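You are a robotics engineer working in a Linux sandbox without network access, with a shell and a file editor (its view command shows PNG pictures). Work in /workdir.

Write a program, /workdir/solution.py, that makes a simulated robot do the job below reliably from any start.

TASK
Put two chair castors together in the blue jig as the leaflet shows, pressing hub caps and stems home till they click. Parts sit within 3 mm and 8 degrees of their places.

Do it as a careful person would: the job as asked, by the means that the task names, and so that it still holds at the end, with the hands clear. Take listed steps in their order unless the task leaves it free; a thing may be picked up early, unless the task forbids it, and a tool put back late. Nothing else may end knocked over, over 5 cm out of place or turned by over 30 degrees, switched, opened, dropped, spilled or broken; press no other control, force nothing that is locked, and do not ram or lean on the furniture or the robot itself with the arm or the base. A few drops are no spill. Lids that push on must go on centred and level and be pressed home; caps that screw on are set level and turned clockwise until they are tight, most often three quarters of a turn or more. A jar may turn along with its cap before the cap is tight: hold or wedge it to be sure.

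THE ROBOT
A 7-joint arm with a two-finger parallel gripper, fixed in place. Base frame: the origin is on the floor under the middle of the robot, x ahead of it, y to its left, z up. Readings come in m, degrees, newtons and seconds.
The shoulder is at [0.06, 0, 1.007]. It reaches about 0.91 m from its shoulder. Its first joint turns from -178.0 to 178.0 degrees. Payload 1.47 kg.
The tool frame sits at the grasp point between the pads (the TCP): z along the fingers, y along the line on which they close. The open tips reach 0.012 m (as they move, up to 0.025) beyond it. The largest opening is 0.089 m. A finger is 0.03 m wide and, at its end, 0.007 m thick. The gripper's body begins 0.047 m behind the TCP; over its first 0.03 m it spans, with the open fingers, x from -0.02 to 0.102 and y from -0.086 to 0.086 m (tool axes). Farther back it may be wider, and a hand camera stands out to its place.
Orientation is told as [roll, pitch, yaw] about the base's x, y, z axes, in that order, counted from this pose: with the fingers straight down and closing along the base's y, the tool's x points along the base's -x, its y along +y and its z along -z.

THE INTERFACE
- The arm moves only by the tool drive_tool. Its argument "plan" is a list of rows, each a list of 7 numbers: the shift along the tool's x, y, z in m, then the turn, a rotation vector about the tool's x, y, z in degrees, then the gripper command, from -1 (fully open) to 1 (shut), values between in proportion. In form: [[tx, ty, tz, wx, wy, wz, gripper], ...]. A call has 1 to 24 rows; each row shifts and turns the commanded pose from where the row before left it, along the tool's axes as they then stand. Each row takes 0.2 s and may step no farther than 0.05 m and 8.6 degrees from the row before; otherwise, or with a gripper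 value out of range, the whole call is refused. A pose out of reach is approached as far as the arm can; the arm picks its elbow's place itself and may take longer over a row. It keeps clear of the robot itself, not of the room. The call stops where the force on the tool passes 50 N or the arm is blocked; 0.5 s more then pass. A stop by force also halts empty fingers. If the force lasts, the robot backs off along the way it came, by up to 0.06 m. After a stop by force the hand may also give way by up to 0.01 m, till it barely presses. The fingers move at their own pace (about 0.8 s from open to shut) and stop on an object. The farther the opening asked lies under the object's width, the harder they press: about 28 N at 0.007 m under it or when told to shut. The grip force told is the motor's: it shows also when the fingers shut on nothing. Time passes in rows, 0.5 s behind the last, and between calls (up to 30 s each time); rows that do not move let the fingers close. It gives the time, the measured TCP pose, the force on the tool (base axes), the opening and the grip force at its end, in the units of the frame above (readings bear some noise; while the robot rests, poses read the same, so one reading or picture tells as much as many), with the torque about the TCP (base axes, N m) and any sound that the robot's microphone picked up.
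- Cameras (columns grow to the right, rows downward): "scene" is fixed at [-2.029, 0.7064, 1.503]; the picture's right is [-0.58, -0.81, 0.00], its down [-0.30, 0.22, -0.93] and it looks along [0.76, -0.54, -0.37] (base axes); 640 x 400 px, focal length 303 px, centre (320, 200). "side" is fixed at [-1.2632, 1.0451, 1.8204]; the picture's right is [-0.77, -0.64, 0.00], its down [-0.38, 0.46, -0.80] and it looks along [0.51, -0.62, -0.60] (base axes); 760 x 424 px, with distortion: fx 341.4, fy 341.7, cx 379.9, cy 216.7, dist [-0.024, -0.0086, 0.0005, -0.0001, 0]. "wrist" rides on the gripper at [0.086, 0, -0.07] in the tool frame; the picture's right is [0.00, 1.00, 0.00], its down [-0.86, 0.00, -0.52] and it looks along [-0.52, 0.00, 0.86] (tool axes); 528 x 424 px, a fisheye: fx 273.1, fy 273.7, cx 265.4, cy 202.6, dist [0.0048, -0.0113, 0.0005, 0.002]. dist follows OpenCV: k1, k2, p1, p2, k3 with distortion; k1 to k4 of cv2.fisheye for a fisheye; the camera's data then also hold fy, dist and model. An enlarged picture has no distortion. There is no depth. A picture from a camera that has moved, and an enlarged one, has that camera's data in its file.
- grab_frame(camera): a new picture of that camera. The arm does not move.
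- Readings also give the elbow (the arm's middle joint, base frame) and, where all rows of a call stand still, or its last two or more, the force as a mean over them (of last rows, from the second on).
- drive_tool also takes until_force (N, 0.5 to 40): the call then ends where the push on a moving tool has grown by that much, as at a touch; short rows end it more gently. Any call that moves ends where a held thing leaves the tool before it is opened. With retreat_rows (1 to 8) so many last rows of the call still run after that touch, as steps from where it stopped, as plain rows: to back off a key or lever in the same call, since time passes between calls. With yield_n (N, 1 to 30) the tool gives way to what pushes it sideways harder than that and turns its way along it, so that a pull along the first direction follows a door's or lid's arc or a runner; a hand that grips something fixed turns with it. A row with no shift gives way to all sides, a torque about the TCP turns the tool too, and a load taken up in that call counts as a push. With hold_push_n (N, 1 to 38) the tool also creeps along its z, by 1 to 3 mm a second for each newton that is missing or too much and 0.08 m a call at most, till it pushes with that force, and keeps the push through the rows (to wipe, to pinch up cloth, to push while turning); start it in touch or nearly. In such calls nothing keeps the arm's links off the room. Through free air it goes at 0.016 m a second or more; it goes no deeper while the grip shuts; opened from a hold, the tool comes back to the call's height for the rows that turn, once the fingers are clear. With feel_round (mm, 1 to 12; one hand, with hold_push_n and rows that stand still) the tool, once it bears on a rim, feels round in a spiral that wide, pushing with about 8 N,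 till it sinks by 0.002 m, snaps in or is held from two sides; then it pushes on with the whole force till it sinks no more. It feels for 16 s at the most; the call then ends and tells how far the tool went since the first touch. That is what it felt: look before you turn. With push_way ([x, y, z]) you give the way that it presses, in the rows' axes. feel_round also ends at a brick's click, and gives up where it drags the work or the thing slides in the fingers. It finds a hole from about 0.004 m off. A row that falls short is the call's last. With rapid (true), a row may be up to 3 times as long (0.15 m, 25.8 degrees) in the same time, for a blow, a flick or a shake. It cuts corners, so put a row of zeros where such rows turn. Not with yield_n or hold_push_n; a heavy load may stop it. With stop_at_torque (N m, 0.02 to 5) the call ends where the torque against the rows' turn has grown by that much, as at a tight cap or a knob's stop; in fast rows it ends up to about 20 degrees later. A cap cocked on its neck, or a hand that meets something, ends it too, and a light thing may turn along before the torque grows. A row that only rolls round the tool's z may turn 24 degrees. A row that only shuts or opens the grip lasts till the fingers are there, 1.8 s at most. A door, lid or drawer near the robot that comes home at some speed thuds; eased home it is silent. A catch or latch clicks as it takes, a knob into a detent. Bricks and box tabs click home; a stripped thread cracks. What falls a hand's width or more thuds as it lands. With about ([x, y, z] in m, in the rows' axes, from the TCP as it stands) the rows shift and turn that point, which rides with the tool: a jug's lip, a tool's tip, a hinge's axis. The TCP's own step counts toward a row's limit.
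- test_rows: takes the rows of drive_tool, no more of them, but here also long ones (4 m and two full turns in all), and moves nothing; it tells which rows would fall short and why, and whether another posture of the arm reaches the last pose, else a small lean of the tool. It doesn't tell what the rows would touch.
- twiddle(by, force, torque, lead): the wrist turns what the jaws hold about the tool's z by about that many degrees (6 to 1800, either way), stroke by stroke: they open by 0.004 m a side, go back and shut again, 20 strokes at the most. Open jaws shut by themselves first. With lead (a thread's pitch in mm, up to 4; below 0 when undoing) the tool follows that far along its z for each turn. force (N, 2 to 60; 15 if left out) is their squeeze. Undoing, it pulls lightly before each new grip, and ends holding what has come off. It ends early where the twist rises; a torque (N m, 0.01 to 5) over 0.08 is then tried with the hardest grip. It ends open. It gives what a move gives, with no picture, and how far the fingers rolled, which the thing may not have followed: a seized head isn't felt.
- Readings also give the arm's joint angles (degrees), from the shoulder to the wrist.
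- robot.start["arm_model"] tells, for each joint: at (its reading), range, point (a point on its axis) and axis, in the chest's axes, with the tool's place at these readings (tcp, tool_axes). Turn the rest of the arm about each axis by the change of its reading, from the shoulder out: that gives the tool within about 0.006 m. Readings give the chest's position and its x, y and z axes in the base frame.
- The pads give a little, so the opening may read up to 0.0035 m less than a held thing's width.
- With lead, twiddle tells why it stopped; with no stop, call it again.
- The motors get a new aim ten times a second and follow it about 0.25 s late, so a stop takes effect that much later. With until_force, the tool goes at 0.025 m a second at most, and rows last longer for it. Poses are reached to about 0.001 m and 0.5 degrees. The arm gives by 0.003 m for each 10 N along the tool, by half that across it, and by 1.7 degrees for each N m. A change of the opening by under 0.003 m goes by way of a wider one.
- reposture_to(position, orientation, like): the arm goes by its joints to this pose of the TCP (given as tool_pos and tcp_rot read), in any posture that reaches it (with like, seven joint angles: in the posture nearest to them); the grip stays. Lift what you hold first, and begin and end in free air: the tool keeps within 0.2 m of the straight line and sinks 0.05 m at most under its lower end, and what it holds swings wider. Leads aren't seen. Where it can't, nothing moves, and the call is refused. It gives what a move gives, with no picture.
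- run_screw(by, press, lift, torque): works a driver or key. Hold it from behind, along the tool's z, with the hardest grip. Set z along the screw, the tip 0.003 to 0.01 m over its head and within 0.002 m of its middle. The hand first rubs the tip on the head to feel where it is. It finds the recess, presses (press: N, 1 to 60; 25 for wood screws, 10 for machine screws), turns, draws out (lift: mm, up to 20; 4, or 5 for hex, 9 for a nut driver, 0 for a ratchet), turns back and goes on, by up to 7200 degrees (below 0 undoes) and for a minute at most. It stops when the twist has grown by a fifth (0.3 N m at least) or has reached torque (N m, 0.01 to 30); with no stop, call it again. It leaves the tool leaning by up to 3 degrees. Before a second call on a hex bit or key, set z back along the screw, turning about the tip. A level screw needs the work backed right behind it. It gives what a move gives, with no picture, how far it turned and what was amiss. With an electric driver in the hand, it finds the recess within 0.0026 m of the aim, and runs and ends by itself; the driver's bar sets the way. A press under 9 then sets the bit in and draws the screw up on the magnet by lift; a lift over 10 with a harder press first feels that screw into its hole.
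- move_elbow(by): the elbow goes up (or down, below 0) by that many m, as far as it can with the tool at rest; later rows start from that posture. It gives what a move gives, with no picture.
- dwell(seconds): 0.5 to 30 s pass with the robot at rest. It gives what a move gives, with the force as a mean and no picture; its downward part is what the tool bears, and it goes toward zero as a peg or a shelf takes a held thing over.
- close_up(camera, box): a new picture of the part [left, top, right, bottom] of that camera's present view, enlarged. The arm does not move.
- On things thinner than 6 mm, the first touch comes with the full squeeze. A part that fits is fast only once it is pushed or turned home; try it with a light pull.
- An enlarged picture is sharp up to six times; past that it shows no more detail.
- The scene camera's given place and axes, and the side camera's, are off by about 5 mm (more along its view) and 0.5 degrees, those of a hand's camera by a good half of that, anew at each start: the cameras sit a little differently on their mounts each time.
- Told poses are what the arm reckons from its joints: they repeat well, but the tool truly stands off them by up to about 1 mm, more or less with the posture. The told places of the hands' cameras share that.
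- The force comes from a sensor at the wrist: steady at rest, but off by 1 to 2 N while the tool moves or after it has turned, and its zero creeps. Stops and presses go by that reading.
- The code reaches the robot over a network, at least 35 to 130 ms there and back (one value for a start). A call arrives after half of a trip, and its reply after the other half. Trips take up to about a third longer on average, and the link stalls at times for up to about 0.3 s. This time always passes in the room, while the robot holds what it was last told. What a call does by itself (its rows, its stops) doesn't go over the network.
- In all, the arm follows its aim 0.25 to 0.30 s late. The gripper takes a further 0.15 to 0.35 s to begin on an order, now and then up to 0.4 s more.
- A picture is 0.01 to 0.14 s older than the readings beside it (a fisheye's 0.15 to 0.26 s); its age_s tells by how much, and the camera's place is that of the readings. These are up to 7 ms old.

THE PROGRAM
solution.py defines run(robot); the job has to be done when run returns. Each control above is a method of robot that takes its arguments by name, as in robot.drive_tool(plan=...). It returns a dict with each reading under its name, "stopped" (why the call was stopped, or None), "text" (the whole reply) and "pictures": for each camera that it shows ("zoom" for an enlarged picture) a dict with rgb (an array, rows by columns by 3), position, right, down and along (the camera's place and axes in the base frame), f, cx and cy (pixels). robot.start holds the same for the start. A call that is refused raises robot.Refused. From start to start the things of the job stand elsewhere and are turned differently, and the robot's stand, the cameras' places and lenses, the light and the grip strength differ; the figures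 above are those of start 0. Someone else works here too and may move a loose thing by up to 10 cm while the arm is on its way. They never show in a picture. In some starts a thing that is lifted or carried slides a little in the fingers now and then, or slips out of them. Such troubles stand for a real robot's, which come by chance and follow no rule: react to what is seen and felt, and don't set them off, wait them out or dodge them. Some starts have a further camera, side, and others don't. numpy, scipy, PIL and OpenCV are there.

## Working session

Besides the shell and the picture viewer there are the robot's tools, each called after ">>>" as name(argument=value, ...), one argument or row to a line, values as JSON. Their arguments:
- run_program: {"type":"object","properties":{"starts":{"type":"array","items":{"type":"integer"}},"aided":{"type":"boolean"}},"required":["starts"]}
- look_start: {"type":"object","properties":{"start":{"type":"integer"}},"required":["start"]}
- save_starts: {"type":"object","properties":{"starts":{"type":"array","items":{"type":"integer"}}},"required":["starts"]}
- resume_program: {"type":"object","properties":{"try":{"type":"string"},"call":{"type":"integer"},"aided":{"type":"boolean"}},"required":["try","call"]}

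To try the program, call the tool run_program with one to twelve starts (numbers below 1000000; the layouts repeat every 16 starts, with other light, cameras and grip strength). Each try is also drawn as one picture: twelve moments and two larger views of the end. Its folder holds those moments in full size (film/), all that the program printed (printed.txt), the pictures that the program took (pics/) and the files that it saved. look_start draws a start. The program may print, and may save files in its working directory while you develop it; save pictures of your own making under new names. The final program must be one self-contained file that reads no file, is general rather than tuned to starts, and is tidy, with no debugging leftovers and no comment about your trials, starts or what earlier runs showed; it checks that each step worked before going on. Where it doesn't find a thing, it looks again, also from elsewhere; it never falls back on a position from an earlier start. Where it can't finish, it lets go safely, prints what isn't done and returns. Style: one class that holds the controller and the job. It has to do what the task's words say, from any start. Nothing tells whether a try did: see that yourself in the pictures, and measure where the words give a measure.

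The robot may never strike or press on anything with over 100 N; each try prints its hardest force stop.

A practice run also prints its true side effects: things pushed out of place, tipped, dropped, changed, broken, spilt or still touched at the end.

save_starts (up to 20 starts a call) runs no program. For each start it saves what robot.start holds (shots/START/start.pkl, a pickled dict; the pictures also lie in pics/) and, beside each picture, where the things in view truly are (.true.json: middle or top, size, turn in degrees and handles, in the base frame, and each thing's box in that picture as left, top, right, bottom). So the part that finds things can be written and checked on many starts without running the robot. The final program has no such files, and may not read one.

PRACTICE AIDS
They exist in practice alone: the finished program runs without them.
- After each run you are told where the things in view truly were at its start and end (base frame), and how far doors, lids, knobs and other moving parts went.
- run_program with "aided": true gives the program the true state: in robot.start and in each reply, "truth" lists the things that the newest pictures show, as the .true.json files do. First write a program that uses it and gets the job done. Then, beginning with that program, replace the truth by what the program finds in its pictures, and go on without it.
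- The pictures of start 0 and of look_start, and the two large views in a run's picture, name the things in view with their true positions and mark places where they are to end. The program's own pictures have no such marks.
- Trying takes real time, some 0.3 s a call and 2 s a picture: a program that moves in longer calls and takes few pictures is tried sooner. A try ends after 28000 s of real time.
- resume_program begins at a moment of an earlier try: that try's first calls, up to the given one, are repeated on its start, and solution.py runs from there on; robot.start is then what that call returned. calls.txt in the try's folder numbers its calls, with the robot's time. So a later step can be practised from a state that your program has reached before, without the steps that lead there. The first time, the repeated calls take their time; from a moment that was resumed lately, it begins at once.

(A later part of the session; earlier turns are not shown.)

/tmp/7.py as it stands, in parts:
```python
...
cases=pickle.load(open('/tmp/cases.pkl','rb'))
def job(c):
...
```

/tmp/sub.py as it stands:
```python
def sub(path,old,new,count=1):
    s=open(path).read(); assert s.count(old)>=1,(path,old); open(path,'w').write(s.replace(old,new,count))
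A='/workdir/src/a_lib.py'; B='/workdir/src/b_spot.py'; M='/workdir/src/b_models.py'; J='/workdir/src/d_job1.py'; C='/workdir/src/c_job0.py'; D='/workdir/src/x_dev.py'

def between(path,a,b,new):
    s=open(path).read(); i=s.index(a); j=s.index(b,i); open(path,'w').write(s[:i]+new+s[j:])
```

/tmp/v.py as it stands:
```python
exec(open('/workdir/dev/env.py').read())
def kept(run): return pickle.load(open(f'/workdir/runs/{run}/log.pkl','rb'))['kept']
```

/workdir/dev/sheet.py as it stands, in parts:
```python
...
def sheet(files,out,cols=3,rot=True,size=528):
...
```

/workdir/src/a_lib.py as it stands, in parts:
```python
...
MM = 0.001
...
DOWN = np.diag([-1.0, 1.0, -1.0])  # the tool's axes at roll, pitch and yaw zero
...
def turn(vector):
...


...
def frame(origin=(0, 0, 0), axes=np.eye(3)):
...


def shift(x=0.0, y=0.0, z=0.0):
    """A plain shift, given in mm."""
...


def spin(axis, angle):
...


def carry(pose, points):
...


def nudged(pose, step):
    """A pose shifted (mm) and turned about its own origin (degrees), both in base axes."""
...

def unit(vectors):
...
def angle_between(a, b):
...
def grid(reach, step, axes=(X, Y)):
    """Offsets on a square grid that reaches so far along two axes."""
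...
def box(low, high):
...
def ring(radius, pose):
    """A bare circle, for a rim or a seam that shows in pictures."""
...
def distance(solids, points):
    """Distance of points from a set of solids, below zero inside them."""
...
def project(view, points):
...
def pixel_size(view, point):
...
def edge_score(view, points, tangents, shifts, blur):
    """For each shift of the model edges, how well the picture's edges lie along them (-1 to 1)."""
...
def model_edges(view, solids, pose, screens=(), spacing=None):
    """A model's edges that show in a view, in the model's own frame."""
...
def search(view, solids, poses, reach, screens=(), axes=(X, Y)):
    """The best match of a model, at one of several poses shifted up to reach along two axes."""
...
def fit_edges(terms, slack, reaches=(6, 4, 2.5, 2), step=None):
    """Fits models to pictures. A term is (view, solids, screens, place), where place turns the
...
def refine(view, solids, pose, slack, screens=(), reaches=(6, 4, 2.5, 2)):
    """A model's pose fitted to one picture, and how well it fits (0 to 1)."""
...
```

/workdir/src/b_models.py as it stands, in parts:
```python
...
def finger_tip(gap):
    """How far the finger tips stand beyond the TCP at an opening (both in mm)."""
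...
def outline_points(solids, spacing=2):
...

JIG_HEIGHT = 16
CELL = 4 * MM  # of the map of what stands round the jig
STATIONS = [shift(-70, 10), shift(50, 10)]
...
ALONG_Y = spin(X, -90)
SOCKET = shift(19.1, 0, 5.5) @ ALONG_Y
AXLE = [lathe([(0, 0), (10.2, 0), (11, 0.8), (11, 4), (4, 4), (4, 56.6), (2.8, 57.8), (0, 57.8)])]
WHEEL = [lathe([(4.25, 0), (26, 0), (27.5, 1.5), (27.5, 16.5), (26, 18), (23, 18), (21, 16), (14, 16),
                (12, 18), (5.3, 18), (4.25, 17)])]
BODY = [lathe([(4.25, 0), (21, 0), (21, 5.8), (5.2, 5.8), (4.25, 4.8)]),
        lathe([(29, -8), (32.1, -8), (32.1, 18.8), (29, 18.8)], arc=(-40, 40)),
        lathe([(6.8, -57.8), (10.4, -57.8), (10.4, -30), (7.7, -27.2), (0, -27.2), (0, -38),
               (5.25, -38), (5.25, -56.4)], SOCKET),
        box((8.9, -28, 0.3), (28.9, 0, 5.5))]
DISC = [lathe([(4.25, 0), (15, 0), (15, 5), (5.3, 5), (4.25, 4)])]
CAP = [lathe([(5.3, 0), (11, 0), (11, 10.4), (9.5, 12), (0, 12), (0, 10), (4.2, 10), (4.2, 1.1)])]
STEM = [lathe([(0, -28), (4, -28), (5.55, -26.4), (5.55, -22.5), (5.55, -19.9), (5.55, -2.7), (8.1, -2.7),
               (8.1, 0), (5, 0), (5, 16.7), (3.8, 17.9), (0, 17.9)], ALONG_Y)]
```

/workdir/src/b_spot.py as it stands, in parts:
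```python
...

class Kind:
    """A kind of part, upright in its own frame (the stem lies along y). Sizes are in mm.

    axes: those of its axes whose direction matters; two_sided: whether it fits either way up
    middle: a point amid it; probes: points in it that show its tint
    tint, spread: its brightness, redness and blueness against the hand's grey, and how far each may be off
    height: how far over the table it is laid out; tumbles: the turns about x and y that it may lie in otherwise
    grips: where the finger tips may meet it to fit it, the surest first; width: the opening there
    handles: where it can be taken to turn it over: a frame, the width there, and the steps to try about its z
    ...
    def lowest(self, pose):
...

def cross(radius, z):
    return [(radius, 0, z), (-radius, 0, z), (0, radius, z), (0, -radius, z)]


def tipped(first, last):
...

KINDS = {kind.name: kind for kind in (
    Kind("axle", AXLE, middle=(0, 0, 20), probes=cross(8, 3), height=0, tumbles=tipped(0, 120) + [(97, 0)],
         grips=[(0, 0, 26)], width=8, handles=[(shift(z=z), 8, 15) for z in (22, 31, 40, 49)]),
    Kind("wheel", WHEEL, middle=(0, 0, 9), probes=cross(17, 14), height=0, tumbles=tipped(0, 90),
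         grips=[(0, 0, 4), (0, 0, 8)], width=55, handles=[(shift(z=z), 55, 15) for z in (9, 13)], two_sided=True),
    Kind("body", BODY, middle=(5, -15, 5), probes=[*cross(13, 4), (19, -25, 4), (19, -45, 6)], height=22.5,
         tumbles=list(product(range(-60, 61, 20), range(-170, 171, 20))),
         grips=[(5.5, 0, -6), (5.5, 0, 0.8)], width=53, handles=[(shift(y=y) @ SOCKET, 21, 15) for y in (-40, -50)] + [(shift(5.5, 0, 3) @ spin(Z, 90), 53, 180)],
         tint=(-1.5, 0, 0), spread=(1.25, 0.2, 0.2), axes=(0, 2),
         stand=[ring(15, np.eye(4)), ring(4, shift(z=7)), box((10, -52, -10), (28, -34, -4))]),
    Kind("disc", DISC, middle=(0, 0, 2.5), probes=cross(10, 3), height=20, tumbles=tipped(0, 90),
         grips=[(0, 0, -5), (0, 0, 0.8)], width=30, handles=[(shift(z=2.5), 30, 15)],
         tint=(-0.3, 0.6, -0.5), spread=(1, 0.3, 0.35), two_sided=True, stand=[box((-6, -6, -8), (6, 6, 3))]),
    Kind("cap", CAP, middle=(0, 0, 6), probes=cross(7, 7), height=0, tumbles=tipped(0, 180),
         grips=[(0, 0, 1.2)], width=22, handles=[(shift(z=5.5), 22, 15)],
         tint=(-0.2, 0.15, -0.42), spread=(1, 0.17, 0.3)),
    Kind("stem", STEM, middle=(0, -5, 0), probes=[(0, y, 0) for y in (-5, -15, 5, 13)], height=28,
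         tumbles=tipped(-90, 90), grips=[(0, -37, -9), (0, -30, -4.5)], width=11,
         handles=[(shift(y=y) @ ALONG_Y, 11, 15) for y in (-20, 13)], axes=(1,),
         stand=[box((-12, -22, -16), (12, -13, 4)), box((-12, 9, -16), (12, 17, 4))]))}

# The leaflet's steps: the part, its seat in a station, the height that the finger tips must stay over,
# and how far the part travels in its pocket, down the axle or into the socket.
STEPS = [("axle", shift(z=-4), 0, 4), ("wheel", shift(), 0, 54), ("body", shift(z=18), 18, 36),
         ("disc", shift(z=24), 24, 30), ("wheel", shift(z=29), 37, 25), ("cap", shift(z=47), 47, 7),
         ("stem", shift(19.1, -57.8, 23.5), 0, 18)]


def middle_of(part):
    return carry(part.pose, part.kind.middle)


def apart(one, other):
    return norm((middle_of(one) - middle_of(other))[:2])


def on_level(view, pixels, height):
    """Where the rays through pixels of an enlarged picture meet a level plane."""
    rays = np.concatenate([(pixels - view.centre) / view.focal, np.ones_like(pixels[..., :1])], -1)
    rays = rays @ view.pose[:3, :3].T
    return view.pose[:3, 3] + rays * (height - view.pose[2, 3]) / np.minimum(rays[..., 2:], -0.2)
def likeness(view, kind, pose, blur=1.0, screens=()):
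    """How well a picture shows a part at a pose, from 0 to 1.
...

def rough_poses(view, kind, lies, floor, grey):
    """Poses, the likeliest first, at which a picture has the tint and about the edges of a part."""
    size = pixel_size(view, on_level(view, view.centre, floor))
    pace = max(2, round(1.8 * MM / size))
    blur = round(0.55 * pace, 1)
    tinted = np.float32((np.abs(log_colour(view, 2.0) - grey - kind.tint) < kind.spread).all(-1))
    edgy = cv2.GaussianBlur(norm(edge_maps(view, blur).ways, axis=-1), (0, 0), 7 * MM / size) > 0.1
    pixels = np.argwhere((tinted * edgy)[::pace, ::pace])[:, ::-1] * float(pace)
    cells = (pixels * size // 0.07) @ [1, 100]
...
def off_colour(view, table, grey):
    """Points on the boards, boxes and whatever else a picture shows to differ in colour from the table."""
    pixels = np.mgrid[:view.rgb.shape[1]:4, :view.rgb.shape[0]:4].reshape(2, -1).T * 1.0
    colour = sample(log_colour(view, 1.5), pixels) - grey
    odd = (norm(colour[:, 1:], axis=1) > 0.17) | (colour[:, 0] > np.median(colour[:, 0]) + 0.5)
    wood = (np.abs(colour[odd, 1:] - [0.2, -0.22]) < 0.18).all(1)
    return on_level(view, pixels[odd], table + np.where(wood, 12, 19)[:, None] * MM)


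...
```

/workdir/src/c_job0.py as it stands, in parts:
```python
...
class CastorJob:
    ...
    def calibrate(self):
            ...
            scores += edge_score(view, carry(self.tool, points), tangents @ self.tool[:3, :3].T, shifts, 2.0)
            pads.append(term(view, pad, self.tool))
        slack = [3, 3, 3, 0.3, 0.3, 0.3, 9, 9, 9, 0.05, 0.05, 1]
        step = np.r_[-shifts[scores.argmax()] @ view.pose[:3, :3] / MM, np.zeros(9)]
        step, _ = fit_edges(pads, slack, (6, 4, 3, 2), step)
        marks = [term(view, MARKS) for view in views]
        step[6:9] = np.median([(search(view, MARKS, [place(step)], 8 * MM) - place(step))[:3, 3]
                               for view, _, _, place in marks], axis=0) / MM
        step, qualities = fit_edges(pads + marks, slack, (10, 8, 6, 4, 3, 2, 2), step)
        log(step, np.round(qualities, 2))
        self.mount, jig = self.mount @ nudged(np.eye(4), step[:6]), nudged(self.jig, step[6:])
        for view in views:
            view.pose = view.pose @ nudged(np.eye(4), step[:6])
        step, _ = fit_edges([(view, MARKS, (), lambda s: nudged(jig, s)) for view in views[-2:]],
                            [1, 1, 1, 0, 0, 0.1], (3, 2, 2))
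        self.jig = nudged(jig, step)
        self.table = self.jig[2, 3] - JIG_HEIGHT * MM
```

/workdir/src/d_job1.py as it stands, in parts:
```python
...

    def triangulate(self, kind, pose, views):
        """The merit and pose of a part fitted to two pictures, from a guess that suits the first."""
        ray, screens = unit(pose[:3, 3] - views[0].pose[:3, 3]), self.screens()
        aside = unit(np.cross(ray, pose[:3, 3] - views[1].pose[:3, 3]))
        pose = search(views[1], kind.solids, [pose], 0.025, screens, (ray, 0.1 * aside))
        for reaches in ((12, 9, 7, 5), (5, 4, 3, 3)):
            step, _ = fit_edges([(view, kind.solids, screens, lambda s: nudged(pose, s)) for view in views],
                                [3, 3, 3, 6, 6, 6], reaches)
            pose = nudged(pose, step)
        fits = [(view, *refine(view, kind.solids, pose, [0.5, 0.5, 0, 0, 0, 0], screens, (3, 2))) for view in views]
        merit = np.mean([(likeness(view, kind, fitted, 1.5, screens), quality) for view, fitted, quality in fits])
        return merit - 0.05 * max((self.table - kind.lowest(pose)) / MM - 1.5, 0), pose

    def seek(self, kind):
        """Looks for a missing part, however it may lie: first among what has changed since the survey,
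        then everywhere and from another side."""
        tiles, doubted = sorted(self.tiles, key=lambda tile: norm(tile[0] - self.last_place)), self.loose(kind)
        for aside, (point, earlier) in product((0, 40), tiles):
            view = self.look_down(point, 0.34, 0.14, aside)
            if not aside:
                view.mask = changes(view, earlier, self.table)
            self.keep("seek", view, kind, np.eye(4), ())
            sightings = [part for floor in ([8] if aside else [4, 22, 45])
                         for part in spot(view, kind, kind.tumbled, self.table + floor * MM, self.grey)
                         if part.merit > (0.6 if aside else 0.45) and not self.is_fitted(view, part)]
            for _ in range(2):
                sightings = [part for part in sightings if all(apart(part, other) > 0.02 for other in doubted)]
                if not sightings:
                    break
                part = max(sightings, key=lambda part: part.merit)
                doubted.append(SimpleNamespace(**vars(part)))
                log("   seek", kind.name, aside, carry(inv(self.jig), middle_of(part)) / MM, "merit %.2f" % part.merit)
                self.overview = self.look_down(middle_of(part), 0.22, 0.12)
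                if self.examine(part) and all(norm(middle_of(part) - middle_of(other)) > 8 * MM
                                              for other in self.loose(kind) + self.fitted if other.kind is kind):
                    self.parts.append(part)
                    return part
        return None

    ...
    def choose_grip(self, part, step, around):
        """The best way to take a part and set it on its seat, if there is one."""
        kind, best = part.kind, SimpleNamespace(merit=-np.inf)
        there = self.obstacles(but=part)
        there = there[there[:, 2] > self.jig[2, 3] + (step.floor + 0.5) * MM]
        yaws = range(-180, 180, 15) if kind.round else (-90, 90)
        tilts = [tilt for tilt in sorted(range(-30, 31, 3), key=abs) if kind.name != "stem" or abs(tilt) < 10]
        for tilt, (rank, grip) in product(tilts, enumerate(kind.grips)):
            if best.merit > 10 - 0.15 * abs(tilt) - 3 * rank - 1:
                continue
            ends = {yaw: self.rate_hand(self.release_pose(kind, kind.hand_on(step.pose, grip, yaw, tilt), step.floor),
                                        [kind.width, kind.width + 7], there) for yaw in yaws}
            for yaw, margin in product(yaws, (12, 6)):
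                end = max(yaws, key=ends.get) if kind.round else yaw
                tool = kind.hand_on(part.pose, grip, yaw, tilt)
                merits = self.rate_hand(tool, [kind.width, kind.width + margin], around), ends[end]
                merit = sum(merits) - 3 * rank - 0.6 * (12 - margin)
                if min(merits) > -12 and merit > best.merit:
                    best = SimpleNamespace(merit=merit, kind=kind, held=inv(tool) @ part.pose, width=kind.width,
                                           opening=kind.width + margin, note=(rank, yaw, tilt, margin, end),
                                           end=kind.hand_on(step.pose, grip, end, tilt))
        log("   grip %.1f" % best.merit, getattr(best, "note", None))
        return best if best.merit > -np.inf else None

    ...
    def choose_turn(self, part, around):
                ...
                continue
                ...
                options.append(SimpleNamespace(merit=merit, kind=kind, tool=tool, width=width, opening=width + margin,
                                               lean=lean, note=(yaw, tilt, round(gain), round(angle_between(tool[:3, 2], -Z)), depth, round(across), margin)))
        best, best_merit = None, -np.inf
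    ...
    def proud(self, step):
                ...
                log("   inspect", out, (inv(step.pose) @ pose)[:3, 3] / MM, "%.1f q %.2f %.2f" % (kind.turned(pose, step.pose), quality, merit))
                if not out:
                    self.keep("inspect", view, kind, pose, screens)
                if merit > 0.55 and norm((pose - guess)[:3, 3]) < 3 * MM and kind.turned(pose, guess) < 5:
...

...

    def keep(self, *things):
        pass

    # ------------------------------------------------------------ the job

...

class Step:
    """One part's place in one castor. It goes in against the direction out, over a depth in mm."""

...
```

View /tmp/a.png

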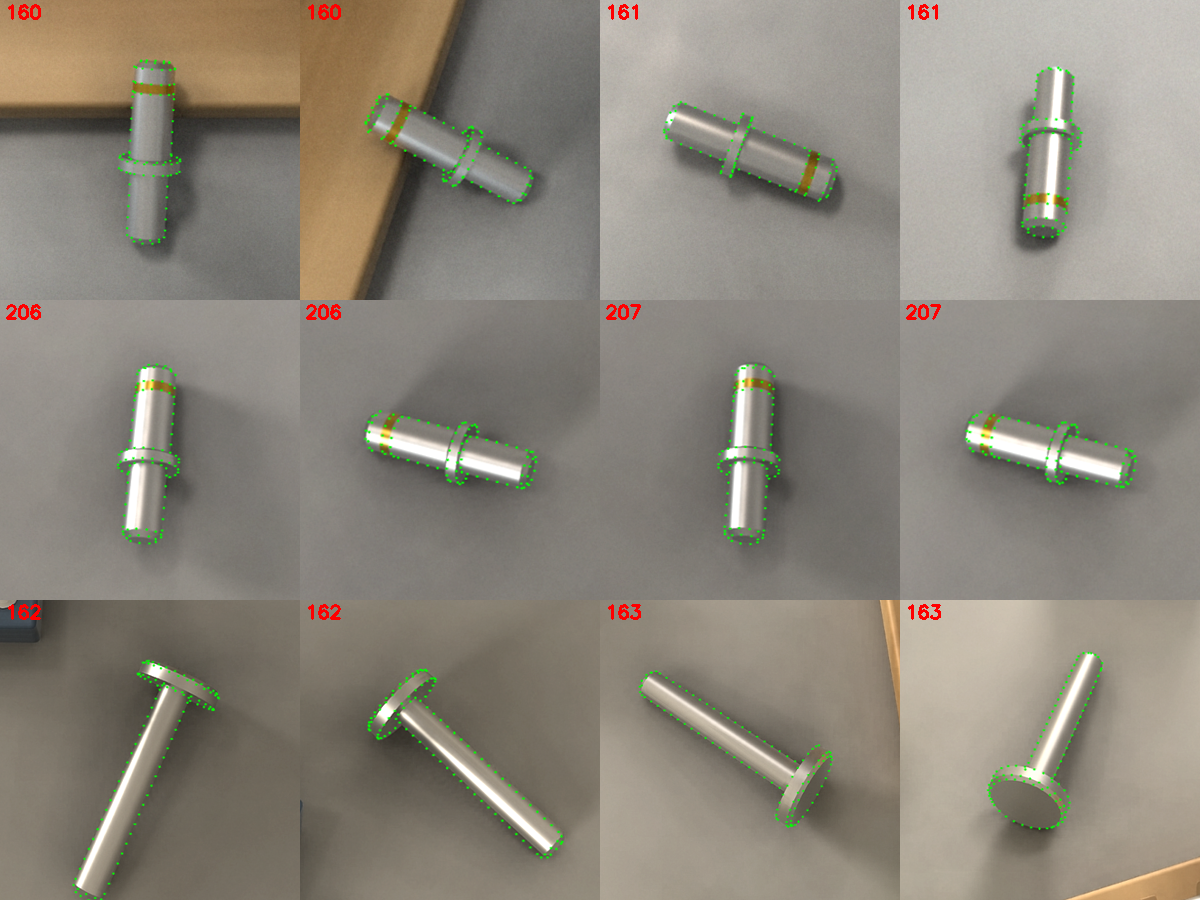

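```bash
cd /workdir && python - <<'P'
exec(open('/tmp/sub.py').read())
between(J,'    def triangulate','    def seek','''    def triangulate(self, kind, pose, views):
        """The merit and pose of a part fitted to two pictures, from a guess that suits the first."""
        def fit(pose, reaches):
            terms = [(view, kind.solids, screens, lambda s: nudged(pose, s)) for view in views]
            return nudged(pose, fit_edges(terms, [3, 3, 3, 6, 6, 6], reaches)[0])

        def merit(pose):
            fits = [(view, *refine(view, kind.solids, pose, [0.5, 0.5, 0, 0, 0, 0], screens, (3, 2))) for view in views]
            shown = np.mean([(likeness(view, kind, fitted, 1.5, screens), quality) for view, fitted, quality in fits])
            buried = np.mean(distance(screens, carry(pose, kind.points)) < -2 * MM)
            return shown - 2 * buried - 0.05 * max((self.table - kind.lowest(pose)) / MM - 1.5, 0)

        ray, screens = unit(pose[:3, 3] - views[0].pose[:3, 3]), self.screens()
        aside = unit(np.cross(ray, pose[:3, 3] - views[1].pose[:3, 3]))
        pose = search(views[1], kind.solids, [pose], 0.025, screens, (ray, 0.1 * aside))
        poses = [fit(fit(pose, (12, 9, 7, 5)), (5, 4, 3, 3))]
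        if 0.3 < merit(poses[0]) < 0.75:
            pose = jiggle(views, kind, jiggle(views, kind, poses[0], screens, 1.0), screens, 0.5)
            poses.append(fit(pose, (3, 2, 2)))
        return max(((merit(pose), pose) for pose in poses), key=lambda pair: pair[0])

''')
sub(B,'def rough_poses','''def jiggle(views, kind, pose, screens, pace):
    """The pose that best suits several pictures, on a grid of small shifts (pace, mm) and turns round a pose.

    This frees a fit that has caught on the highlight of a shiny part."""
    shifts = (grid(4, 1)[:, None] + np.arange(-4, 5)[:, None] * Z).reshape(-1, 3) * pace * MM
    edges = [(view, *model_edges(view, kind.solids, pose, screens, 1.5 * MM)) for view in views]
    guesses = [pose @ frame(kind.middle, turn(swing * pace)) @ frame(-kind.middle)
               for swing in grid(4, 2, np.delete(np.eye(3), kind.axes[-1], 0))]
    scores = np.array([sum(edge_score(view, carry(guess, points), tangents @ guess[:3, :3].T, shifts, 1.5)
                           for view, points, tangents in edges) for guess in guesses])
    row, column = np.unravel_index(scores.argmax(), scores.shape)
    return frame(shifts[column]) @ guesses[row]


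def rough_poses''')
P
cat > /tmp/8.py <<'P'
exec(open('/tmp/7.py').read().split('def polish')[0])
from multiprocessing import Pool
def one(i):
    c=cases[i]; k=KINDS[c['kind']]; j=job(c); views=c['views']; sc=j.screens(); pose=c['pose']
    fits=[(view,*refine(view,k.solids,pose,[0.5,0.5,0,0,0,0],sc,(3,2))) for view in views]
    m0=np.mean([(likeness(view,k,f,1.5,sc),q) for view,f,q in fits])-0.05*max((j.table-k.lowest(pose))/MM-1.5,0)
    m,p=j.triangulate(k,pose,views)
    for v in views: v.maps={}
    return i,k.name,m0,m,np.mean(distance(sc,carry(p,k.points))<-2*MM),carry(inv(j.jig),p[:3,3])/MM
with Pool(2) as P: R=P.map(one,range(len(cases)))
for name in KINDS:
    r=[x for x in R if x[1]==name]; print(name,len(r),' '.join('%d:%.2f>%.2f%s'%(x[0],x[2],x[3],'b' if x[4]>0.01 else '') for x in sorted(r,key=lambda x:-max(x[2],x[3])) if max(x[2],x[3])>0.45))
P
time python /tmp/8.py
```

```text
axle 31 201:0.88>0.88 4:0.79>0.79 148:0.78>0.78 144:0.76>0.76 163:0.75>0.75 202:0.69>0.69 162:0.58>0.61
wheel 117 136:0.88>0.88 174:0.87>0.87 164:0.87>0.87 203:0.86>0.86 146:0.82>0.82 86:0.49>0.79 134:0.74>0.74 36:0.28>0.48 35:0.47>0.46 95:0.46>0.46 57:0.45>0.45
body 5 165:0.78>0.78 0:0.75>0.75 150:0.74>0.74 135:0.69>0.70 149:0.68>0.68
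disc 6 167:0.93>0.92 204:0.92>0.92 145:0.89>0.89 151:0.82>0.89 152:0.87>0.87 166:0.80>0.54b
cap 43 189:0.93>0.93 179:0.93>0.93 143:0.92>0.92 140:0.92>0.91 138:0.92>0.92 142:0.91>0.91 159:0.90>0.90 141:0.89>0.89 188:0.89>0.89 175:0.88>0.87 3:0.87>0.87 176:0.87>0.87 139:0.87>0.87 200:0.87>0.87 157:0.86>0.86 158:0.86>0.86 177:0.86>0.86 178:0.85>0.85 137:0.77>0.76 2:0.75>0.75 181:0.55>0.53 197:0.53>0.53 198:0.51>0.48 190:0.44>0.50 186:0.46>0.45 191:0.45>0.42
stem 6 205:0.86>0.86 161:0.86>0.86 206:0.48>0.83 160:0.80>0.80
real	1m47.432s
user	3m24.466s
sys	0m3.794s
```

```bash
cd /workdir && cat > /tmp/9.py <<'P'
exec(open('/tmp/7.py').read().split('def polish')[0])
ims=[]
for i in eval(sys.argv[1]):
    c=cases[i]; k=KINDS[c['kind']]; j=job(c); views=c['views']
    m,pose=j.triangulate(k,c['pose'],views); print(i,c['run'],c['call'],k.name,m,carry(inv(j.jig),pose[:3,3])/MM)
    for v in views:
        p=project(v,carry(pose,k.middle)); h=int(0.05/pixel_size(v,pose[:3,3]))
        im=ov(v,[(k.solids,pose)],1.0,1.2,spacing=2.5*MM)
        H,W=im.shape[:2]; x,y=int(W-p[0]),int(H-p[1]); im=cv2.copyMakeBorder(im,400,400,400,400,0)[y+400-h:y+400+h,x+400-h:x+400+h]
        im=cv2.resize(im,(300,300),interpolation=cv2.INTER_CUBIC); cv2.putText(im,'%d %.2f'%(i,m),(5,18),0,0.6,(255,0,0),2); ims.append(im)
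sheet(ims,4)
P
python /tmp/9.py "[86,207,166,181,197,36]"
```

```text
86 015_start8 543 wheel 0.7888060974657332 [-226.5  -114.06  -16.34]
207 016_start9 715 stem -0.01071653480096163 [-220.2 -154.4   -9.3]
166 016_start2 534 disc 0.5391318483909482 [-71.21   8.82  21.78]
181 016_start2 1055 cap 0.5314736519620822 [-118.68 -139.41   -6.52]
197 016_start2 1305 cap 0.5265972345911891 [-427.64  -74.48    0.34]
36 015_start8 183 wheel 0.4819118603985206 [-12.16 -99.41  17.53]
```

View /tmp/a.png

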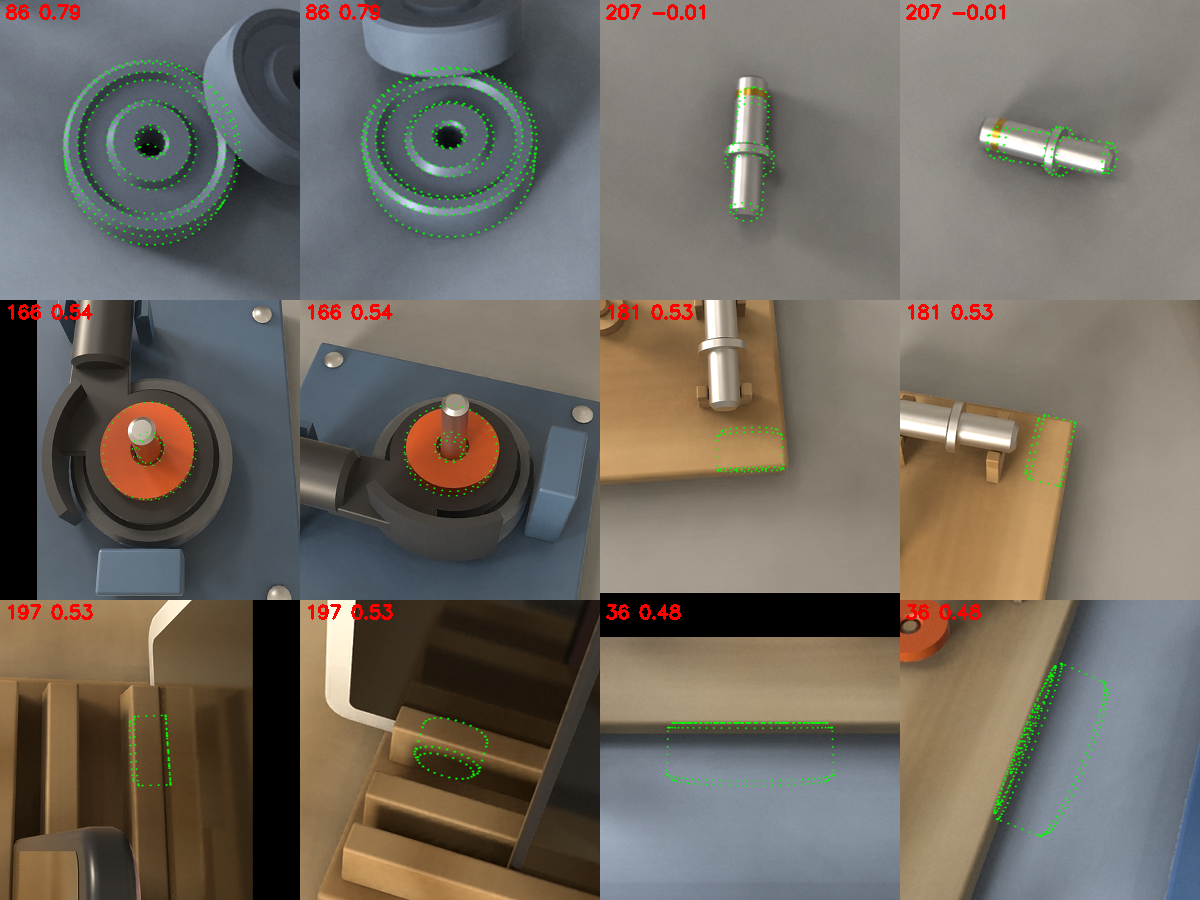

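```bash
cd /workdir && cp -r src src_v3 && python - <<'P'
import re
exec(open('/tmp/sub.py').read())
F='/workdir/src/main.py'
s=''.join(open(p).read().rstrip('\n')+('\n\n\n' if p!=C else '\n') for p in (A,M,B,C,J))
# strip dev logging
out=[];skip=0
for l in s.split('\n'):
    if skip>0 or re.match(r'\s*(log|self\.keep)\(',l):
        skip+=l.count('(')-l.count(')'); continue
    out.append(l)
s='\n'.join(out)
open(F,'w').write(s)
sub(F,'''        for view in views:
        return merit > 0.55''','''        return merit > kind.enough''')
sub(F,'''                if not out:
''','')
sub(F,'''    def keep(self, *things):
        pass

''','')
sub(F,', note=(rank, yaw, tilt, margin, end)','')
sub(F,", note=(yaw, tilt, round(gain), round(angle_between(tool[:3, 2], -Z)), depth, round(across), margin)",'')
sub(F,'step, qualities = fit_edges(pads + marks','step, _ = fit_edges(pads + marks')
between(F,'class Kind:','def cross(radius','''def make_kind(name, solids, middle, probes, height, tumbles, grips, width, handles,
              tint=(0, 0, 0), spread=(2, 0.18, 0.18), axes=(2,), two_sided=False, shiny=False, stand=()):
    """A kind of part, upright in its own frame (the stem lies along y). Sizes are in mm.

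    middle: a point amid it; probes: points in it that show its tint
    height: how far over the table it is laid out; tumbles: the turns about x and y that it may lie in otherwise
    grips: where the finger tips may meet it to fit it, the surest first; width: the opening there
    handles: where it can be taken to turn it over: a frame, the width there, and the steps to try about its z
    tint, spread: its brightness, redness and blueness against the hand's grey, and how far each may be off
    axes: those of its axes whose direction matters; two_sided: whether it fits either way up
    shiny: whether highlights blur its outline; stand: the pegs or rests that it is laid out on
    """
    kind = SimpleNamespace(
        name=name, solids=solids, points=outline_points(solids), stand=outline_points(stand),
        middle=np.array(middle) * MM, probes=np.array(probes) * MM, tint=np.array(tint), spread=np.array(spread),
        axes=list(axes), round=axes == (2,), two_sided=two_sided, enough=0.5 if shiny else 0.6,
        grips=[shift(*grip) for grip in grips], width=width, handles=handles)
    kind.levels = np.array([0, BOARD_HEIGHT * MM, JIG_HEIGHT * MM, lowest(kind, shift(z=height))])
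    kind.laid_out = [(shift(z=height), 360 if kind.round else 10)]
    kind.tumbled = [(frame(-Z * lowest(kind, pose)) @ pose, 360 if kind.round and x % 180 == 0 else 12)
                    for x, y in tumbles for pose in [spin(X, x) @ spin(Y, y)]]
    return kind


def lowest(kind, pose):
    return carry(pose, kind.points)[:, 2].min()


def turned(kind, pose, other):
    """The angle between two poses of a part, leaving out turns that make no difference to it."""
    return max(angle_between(pose[:3, k], other[:3, k]) for k in kind.axes)


def hand_on(kind, pose, grip, yaw, tilt):
    """The tool pose that grips a part for fitting. A tilted hand takes it near the pads' lower corner."""
    across = np.clip(0.6 * tilt, -9, 9)
    rise = (15 - abs(across)) * np.sin(np.radians(abs(tilt)))
    return (pose @ grip @ shift(z=rise) @ spin(Z, yaw) @ spin(Y, tilt) @ frame(axes=DOWN)
            @ shift(across, 0, -finger_tip(kind.width)))


''')
between(F,'KINDS = {','def middle_of','''KINDS = {kind.name: kind for kind in (
    make_kind("axle", AXLE, middle=(0, 0, 20), probes=cross(8, 3), height=0, tumbles=tipped(0, 120) + [(97, 0)],
              grips=[(0, 0, 26)], width=8, handles=[(shift(z=z), 8, 15) for z in (22, 31, 40, 49)], shiny=True),
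    make_kind("wheel", WHEEL, middle=(0, 0, 9), probes=cross(17, 14), height=0, tumbles=tipped(0, 90),
              grips=[(0, 0, 4), (0, 0, 8)], width=55, handles=[(shift(z=z), 55, 15) for z in (9, 13)],
              two_sided=True),
    make_kind("body", BODY, middle=(5, -15, 5), probes=[*cross(13, 4), (19, -25, 4), (19, -45, 6)], height=22.5,
              tumbles=list(product(range(-60, 61, 20), range(-170, 171, 20))),
              grips=[(5.5, 0, -6), (5.5, 0, 0.8)], width=53,
              handles=[(shift(y=-40) @ SOCKET, 21, 15), (shift(y=-50) @ SOCKET, 21, 15),
                       (shift(5.5, 0, 3) @ spin(Z, 90), 53, 180)],
              tint=(-1.5, 0, 0), spread=(1.25, 0.2, 0.2), axes=(0, 2),
              stand=[ring(15, np.eye(4)), ring(4, shift(z=7)), box((10, -52, -10), (28, -34, -4))]),
    make_kind("disc", DISC, middle=(0, 0, 2.5), probes=cross(10, 3), height=20, tumbles=tipped(0, 90),
              grips=[(0, 0, -5), (0, 0, 0.8)], width=30, handles=[(shift(z=2.5), 30, 15)],
              tint=(-0.3, 0.6, -0.5), spread=(1, 0.3, 0.35), two_sided=True, stand=[box((-6, -6, -8), (6, 6, 3))]),
    make_kind("cap", CAP, middle=(0, 0, 6), probes=cross(7, 7), height=0, tumbles=tipped(0, 180),
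              grips=[(0, 0, 1.2)], width=22, handles=[(shift(z=5.5), 22, 15)],
              tint=(-0.2, 0.15, -0.42), spread=(1, 0.17, 0.3)),
    make_kind("stem", STEM, middle=(0, -5, 0), probes=[(0, y, 0) for y in (-5, -15, 5, 13)], height=28,
              tumbles=tipped(-90, 90), grips=[(0, -37, -9), (0, -30, -4.5)], width=11,
              handles=[(shift(y=y) @ ALONG_Y, 11, 15) for y in (-20, 13)], axes=(1,), shiny=True,
              stand=[box((-12, -22, -16), (12, -13, 4)), box((-12, 9, -16), (12, 17, 4))]))}

# The leaflet's steps: the part, its seat in a station, the height that the finger tips must stay over,
# and how far the part travels in its pocket, down the axle or into the socket.
LEAFLET = [("axle", shift(z=-4), 0, 4), ("wheel", shift(), 0, 54), ("body", shift(z=18), 18, 36),
           ("disc", shift(z=24), 24, 30), ("wheel", shift(z=29), 37, 25), ("cap", shift(z=47), 47, 7),
           ("stem", shift(19.1, -57.8, 23.5), 0, 18)]
MOST_TRIES = 12  # at one step


def make_step(jig, station, name, seat, floor, depth):
    """One part's place in one castor. It goes in against the direction out."""
    out = -jig[:3, 1] if name == "stem" else Z
    return SimpleNamespace(
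        kind=KINDS[name], pose=jig @ STATIONS[station] @ seat, station=station, floor=floor, depth=depth,
        out=out, across=np.array([jig[:3, 0], np.cross(out, jig[:3, 0])]), sideways=name == "stem",
        clicks=name in ("cap", "stem"), tries=0, done=False)


# ---------------------------------------------------------------- seeing parts
# A part is anything with a kind and a pose.

''')
s=open(F).read()
s=s[:s.index('class Step:')].rstrip('\n')+'\n'
s=re.sub(r'([\w.]*kind)\.(lowest|turned|hand_on)\(',r'\2(\1, ',s)
open(F,'w').write(s)
sub(F,'JIG_HEIGHT = 16\n','JIG_HEIGHT, BOARD_HEIGHT = 16, 12\n')
sub(F,'np.where(wood, 12, 19)','np.where(wood, BOARD_HEIGHT, 19)')
s=open(F).read(); s=re.sub(r'\n{4,}','\n\n\n',s); open(F,'w').write(s)
P
grep -n "fitted\|self.steps\|== \"stem\"\|!= \"stem\"\|STEPS" src/main.py
```

```text
320:    """A model's pose fitted to one picture, and how well it fits (0 to 1)."""
477:    out = -jig[:3, 1] if name == "stem" else Z
480:        out=out, across=np.array([jig[:3, 0], np.cross(out, jig[:3, 0])]), sideways=name == "stem",
509:    if kind.name == "stem":
619:        self.parts, self.fitted, self.stands, self.blocked, self.tiles = [], [], [], [], []
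804:        return [solid for part in self.fitted if part is not but for solid in placed(part.kind.solids, part.pose)] + [
812:        return sum(step.kind is kind for step in self.steps if step not in self.fitted)
824:    def is_fitted(self, view, part):
827:                   < 0.012 for step in self.fitted if step.kind is part.kind)
837:                     if part.merit > 0.55 and not self.is_fitted(view, part)]
898:        """The merit and pose of a part fitted to two pictures, from a guess that suits the first."""
905:            shown = np.mean([(likeness(view, kind, fitted, 1.5, screens), quality) for view, fitted, quality in fits])
928:                         if part.merit > (0.6 if aside else 0.45) and not self.is_fitted(view, part)]
937:                                              for other in self.loose(kind) + self.fitted if other.kind is kind):
964:                          *[carry(part.pose, part.kind.points) for part in self.parts + self.fitted if part is not but],
1010:        tilts = [tilt for tilt in sorted(range(-30, 31, 3), key=abs) if kind.name != "stem" or abs(tilt) < 10]
1038:        """The best way to take a part that cannot be fitted as it lies, so as to lay it down better."""
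1210:            if kind.name != "stem":
1214:            if touched and kind.name != "stem" and left > step.depth - 6 and not self.home:
1218:                if kind.name == "stem":
1281:        self.steps = [Step(self.jig, number, *row) for row in STEPS for number in range(len(STATIONS))]
1317:            done = [step for step in self.fitted if step.station == number]
1318:            due = [step for step in self.steps if step.station == number and step not in done][:1]
1323:                self.fitted += due
1325:                self.fitted.remove(done[0])
1329:        while len(self.fitted) < len(self.steps):
1330:            step = next(step for step in self.steps if step not in self.fitted)
1336:                    self.fitted.append(step)
```

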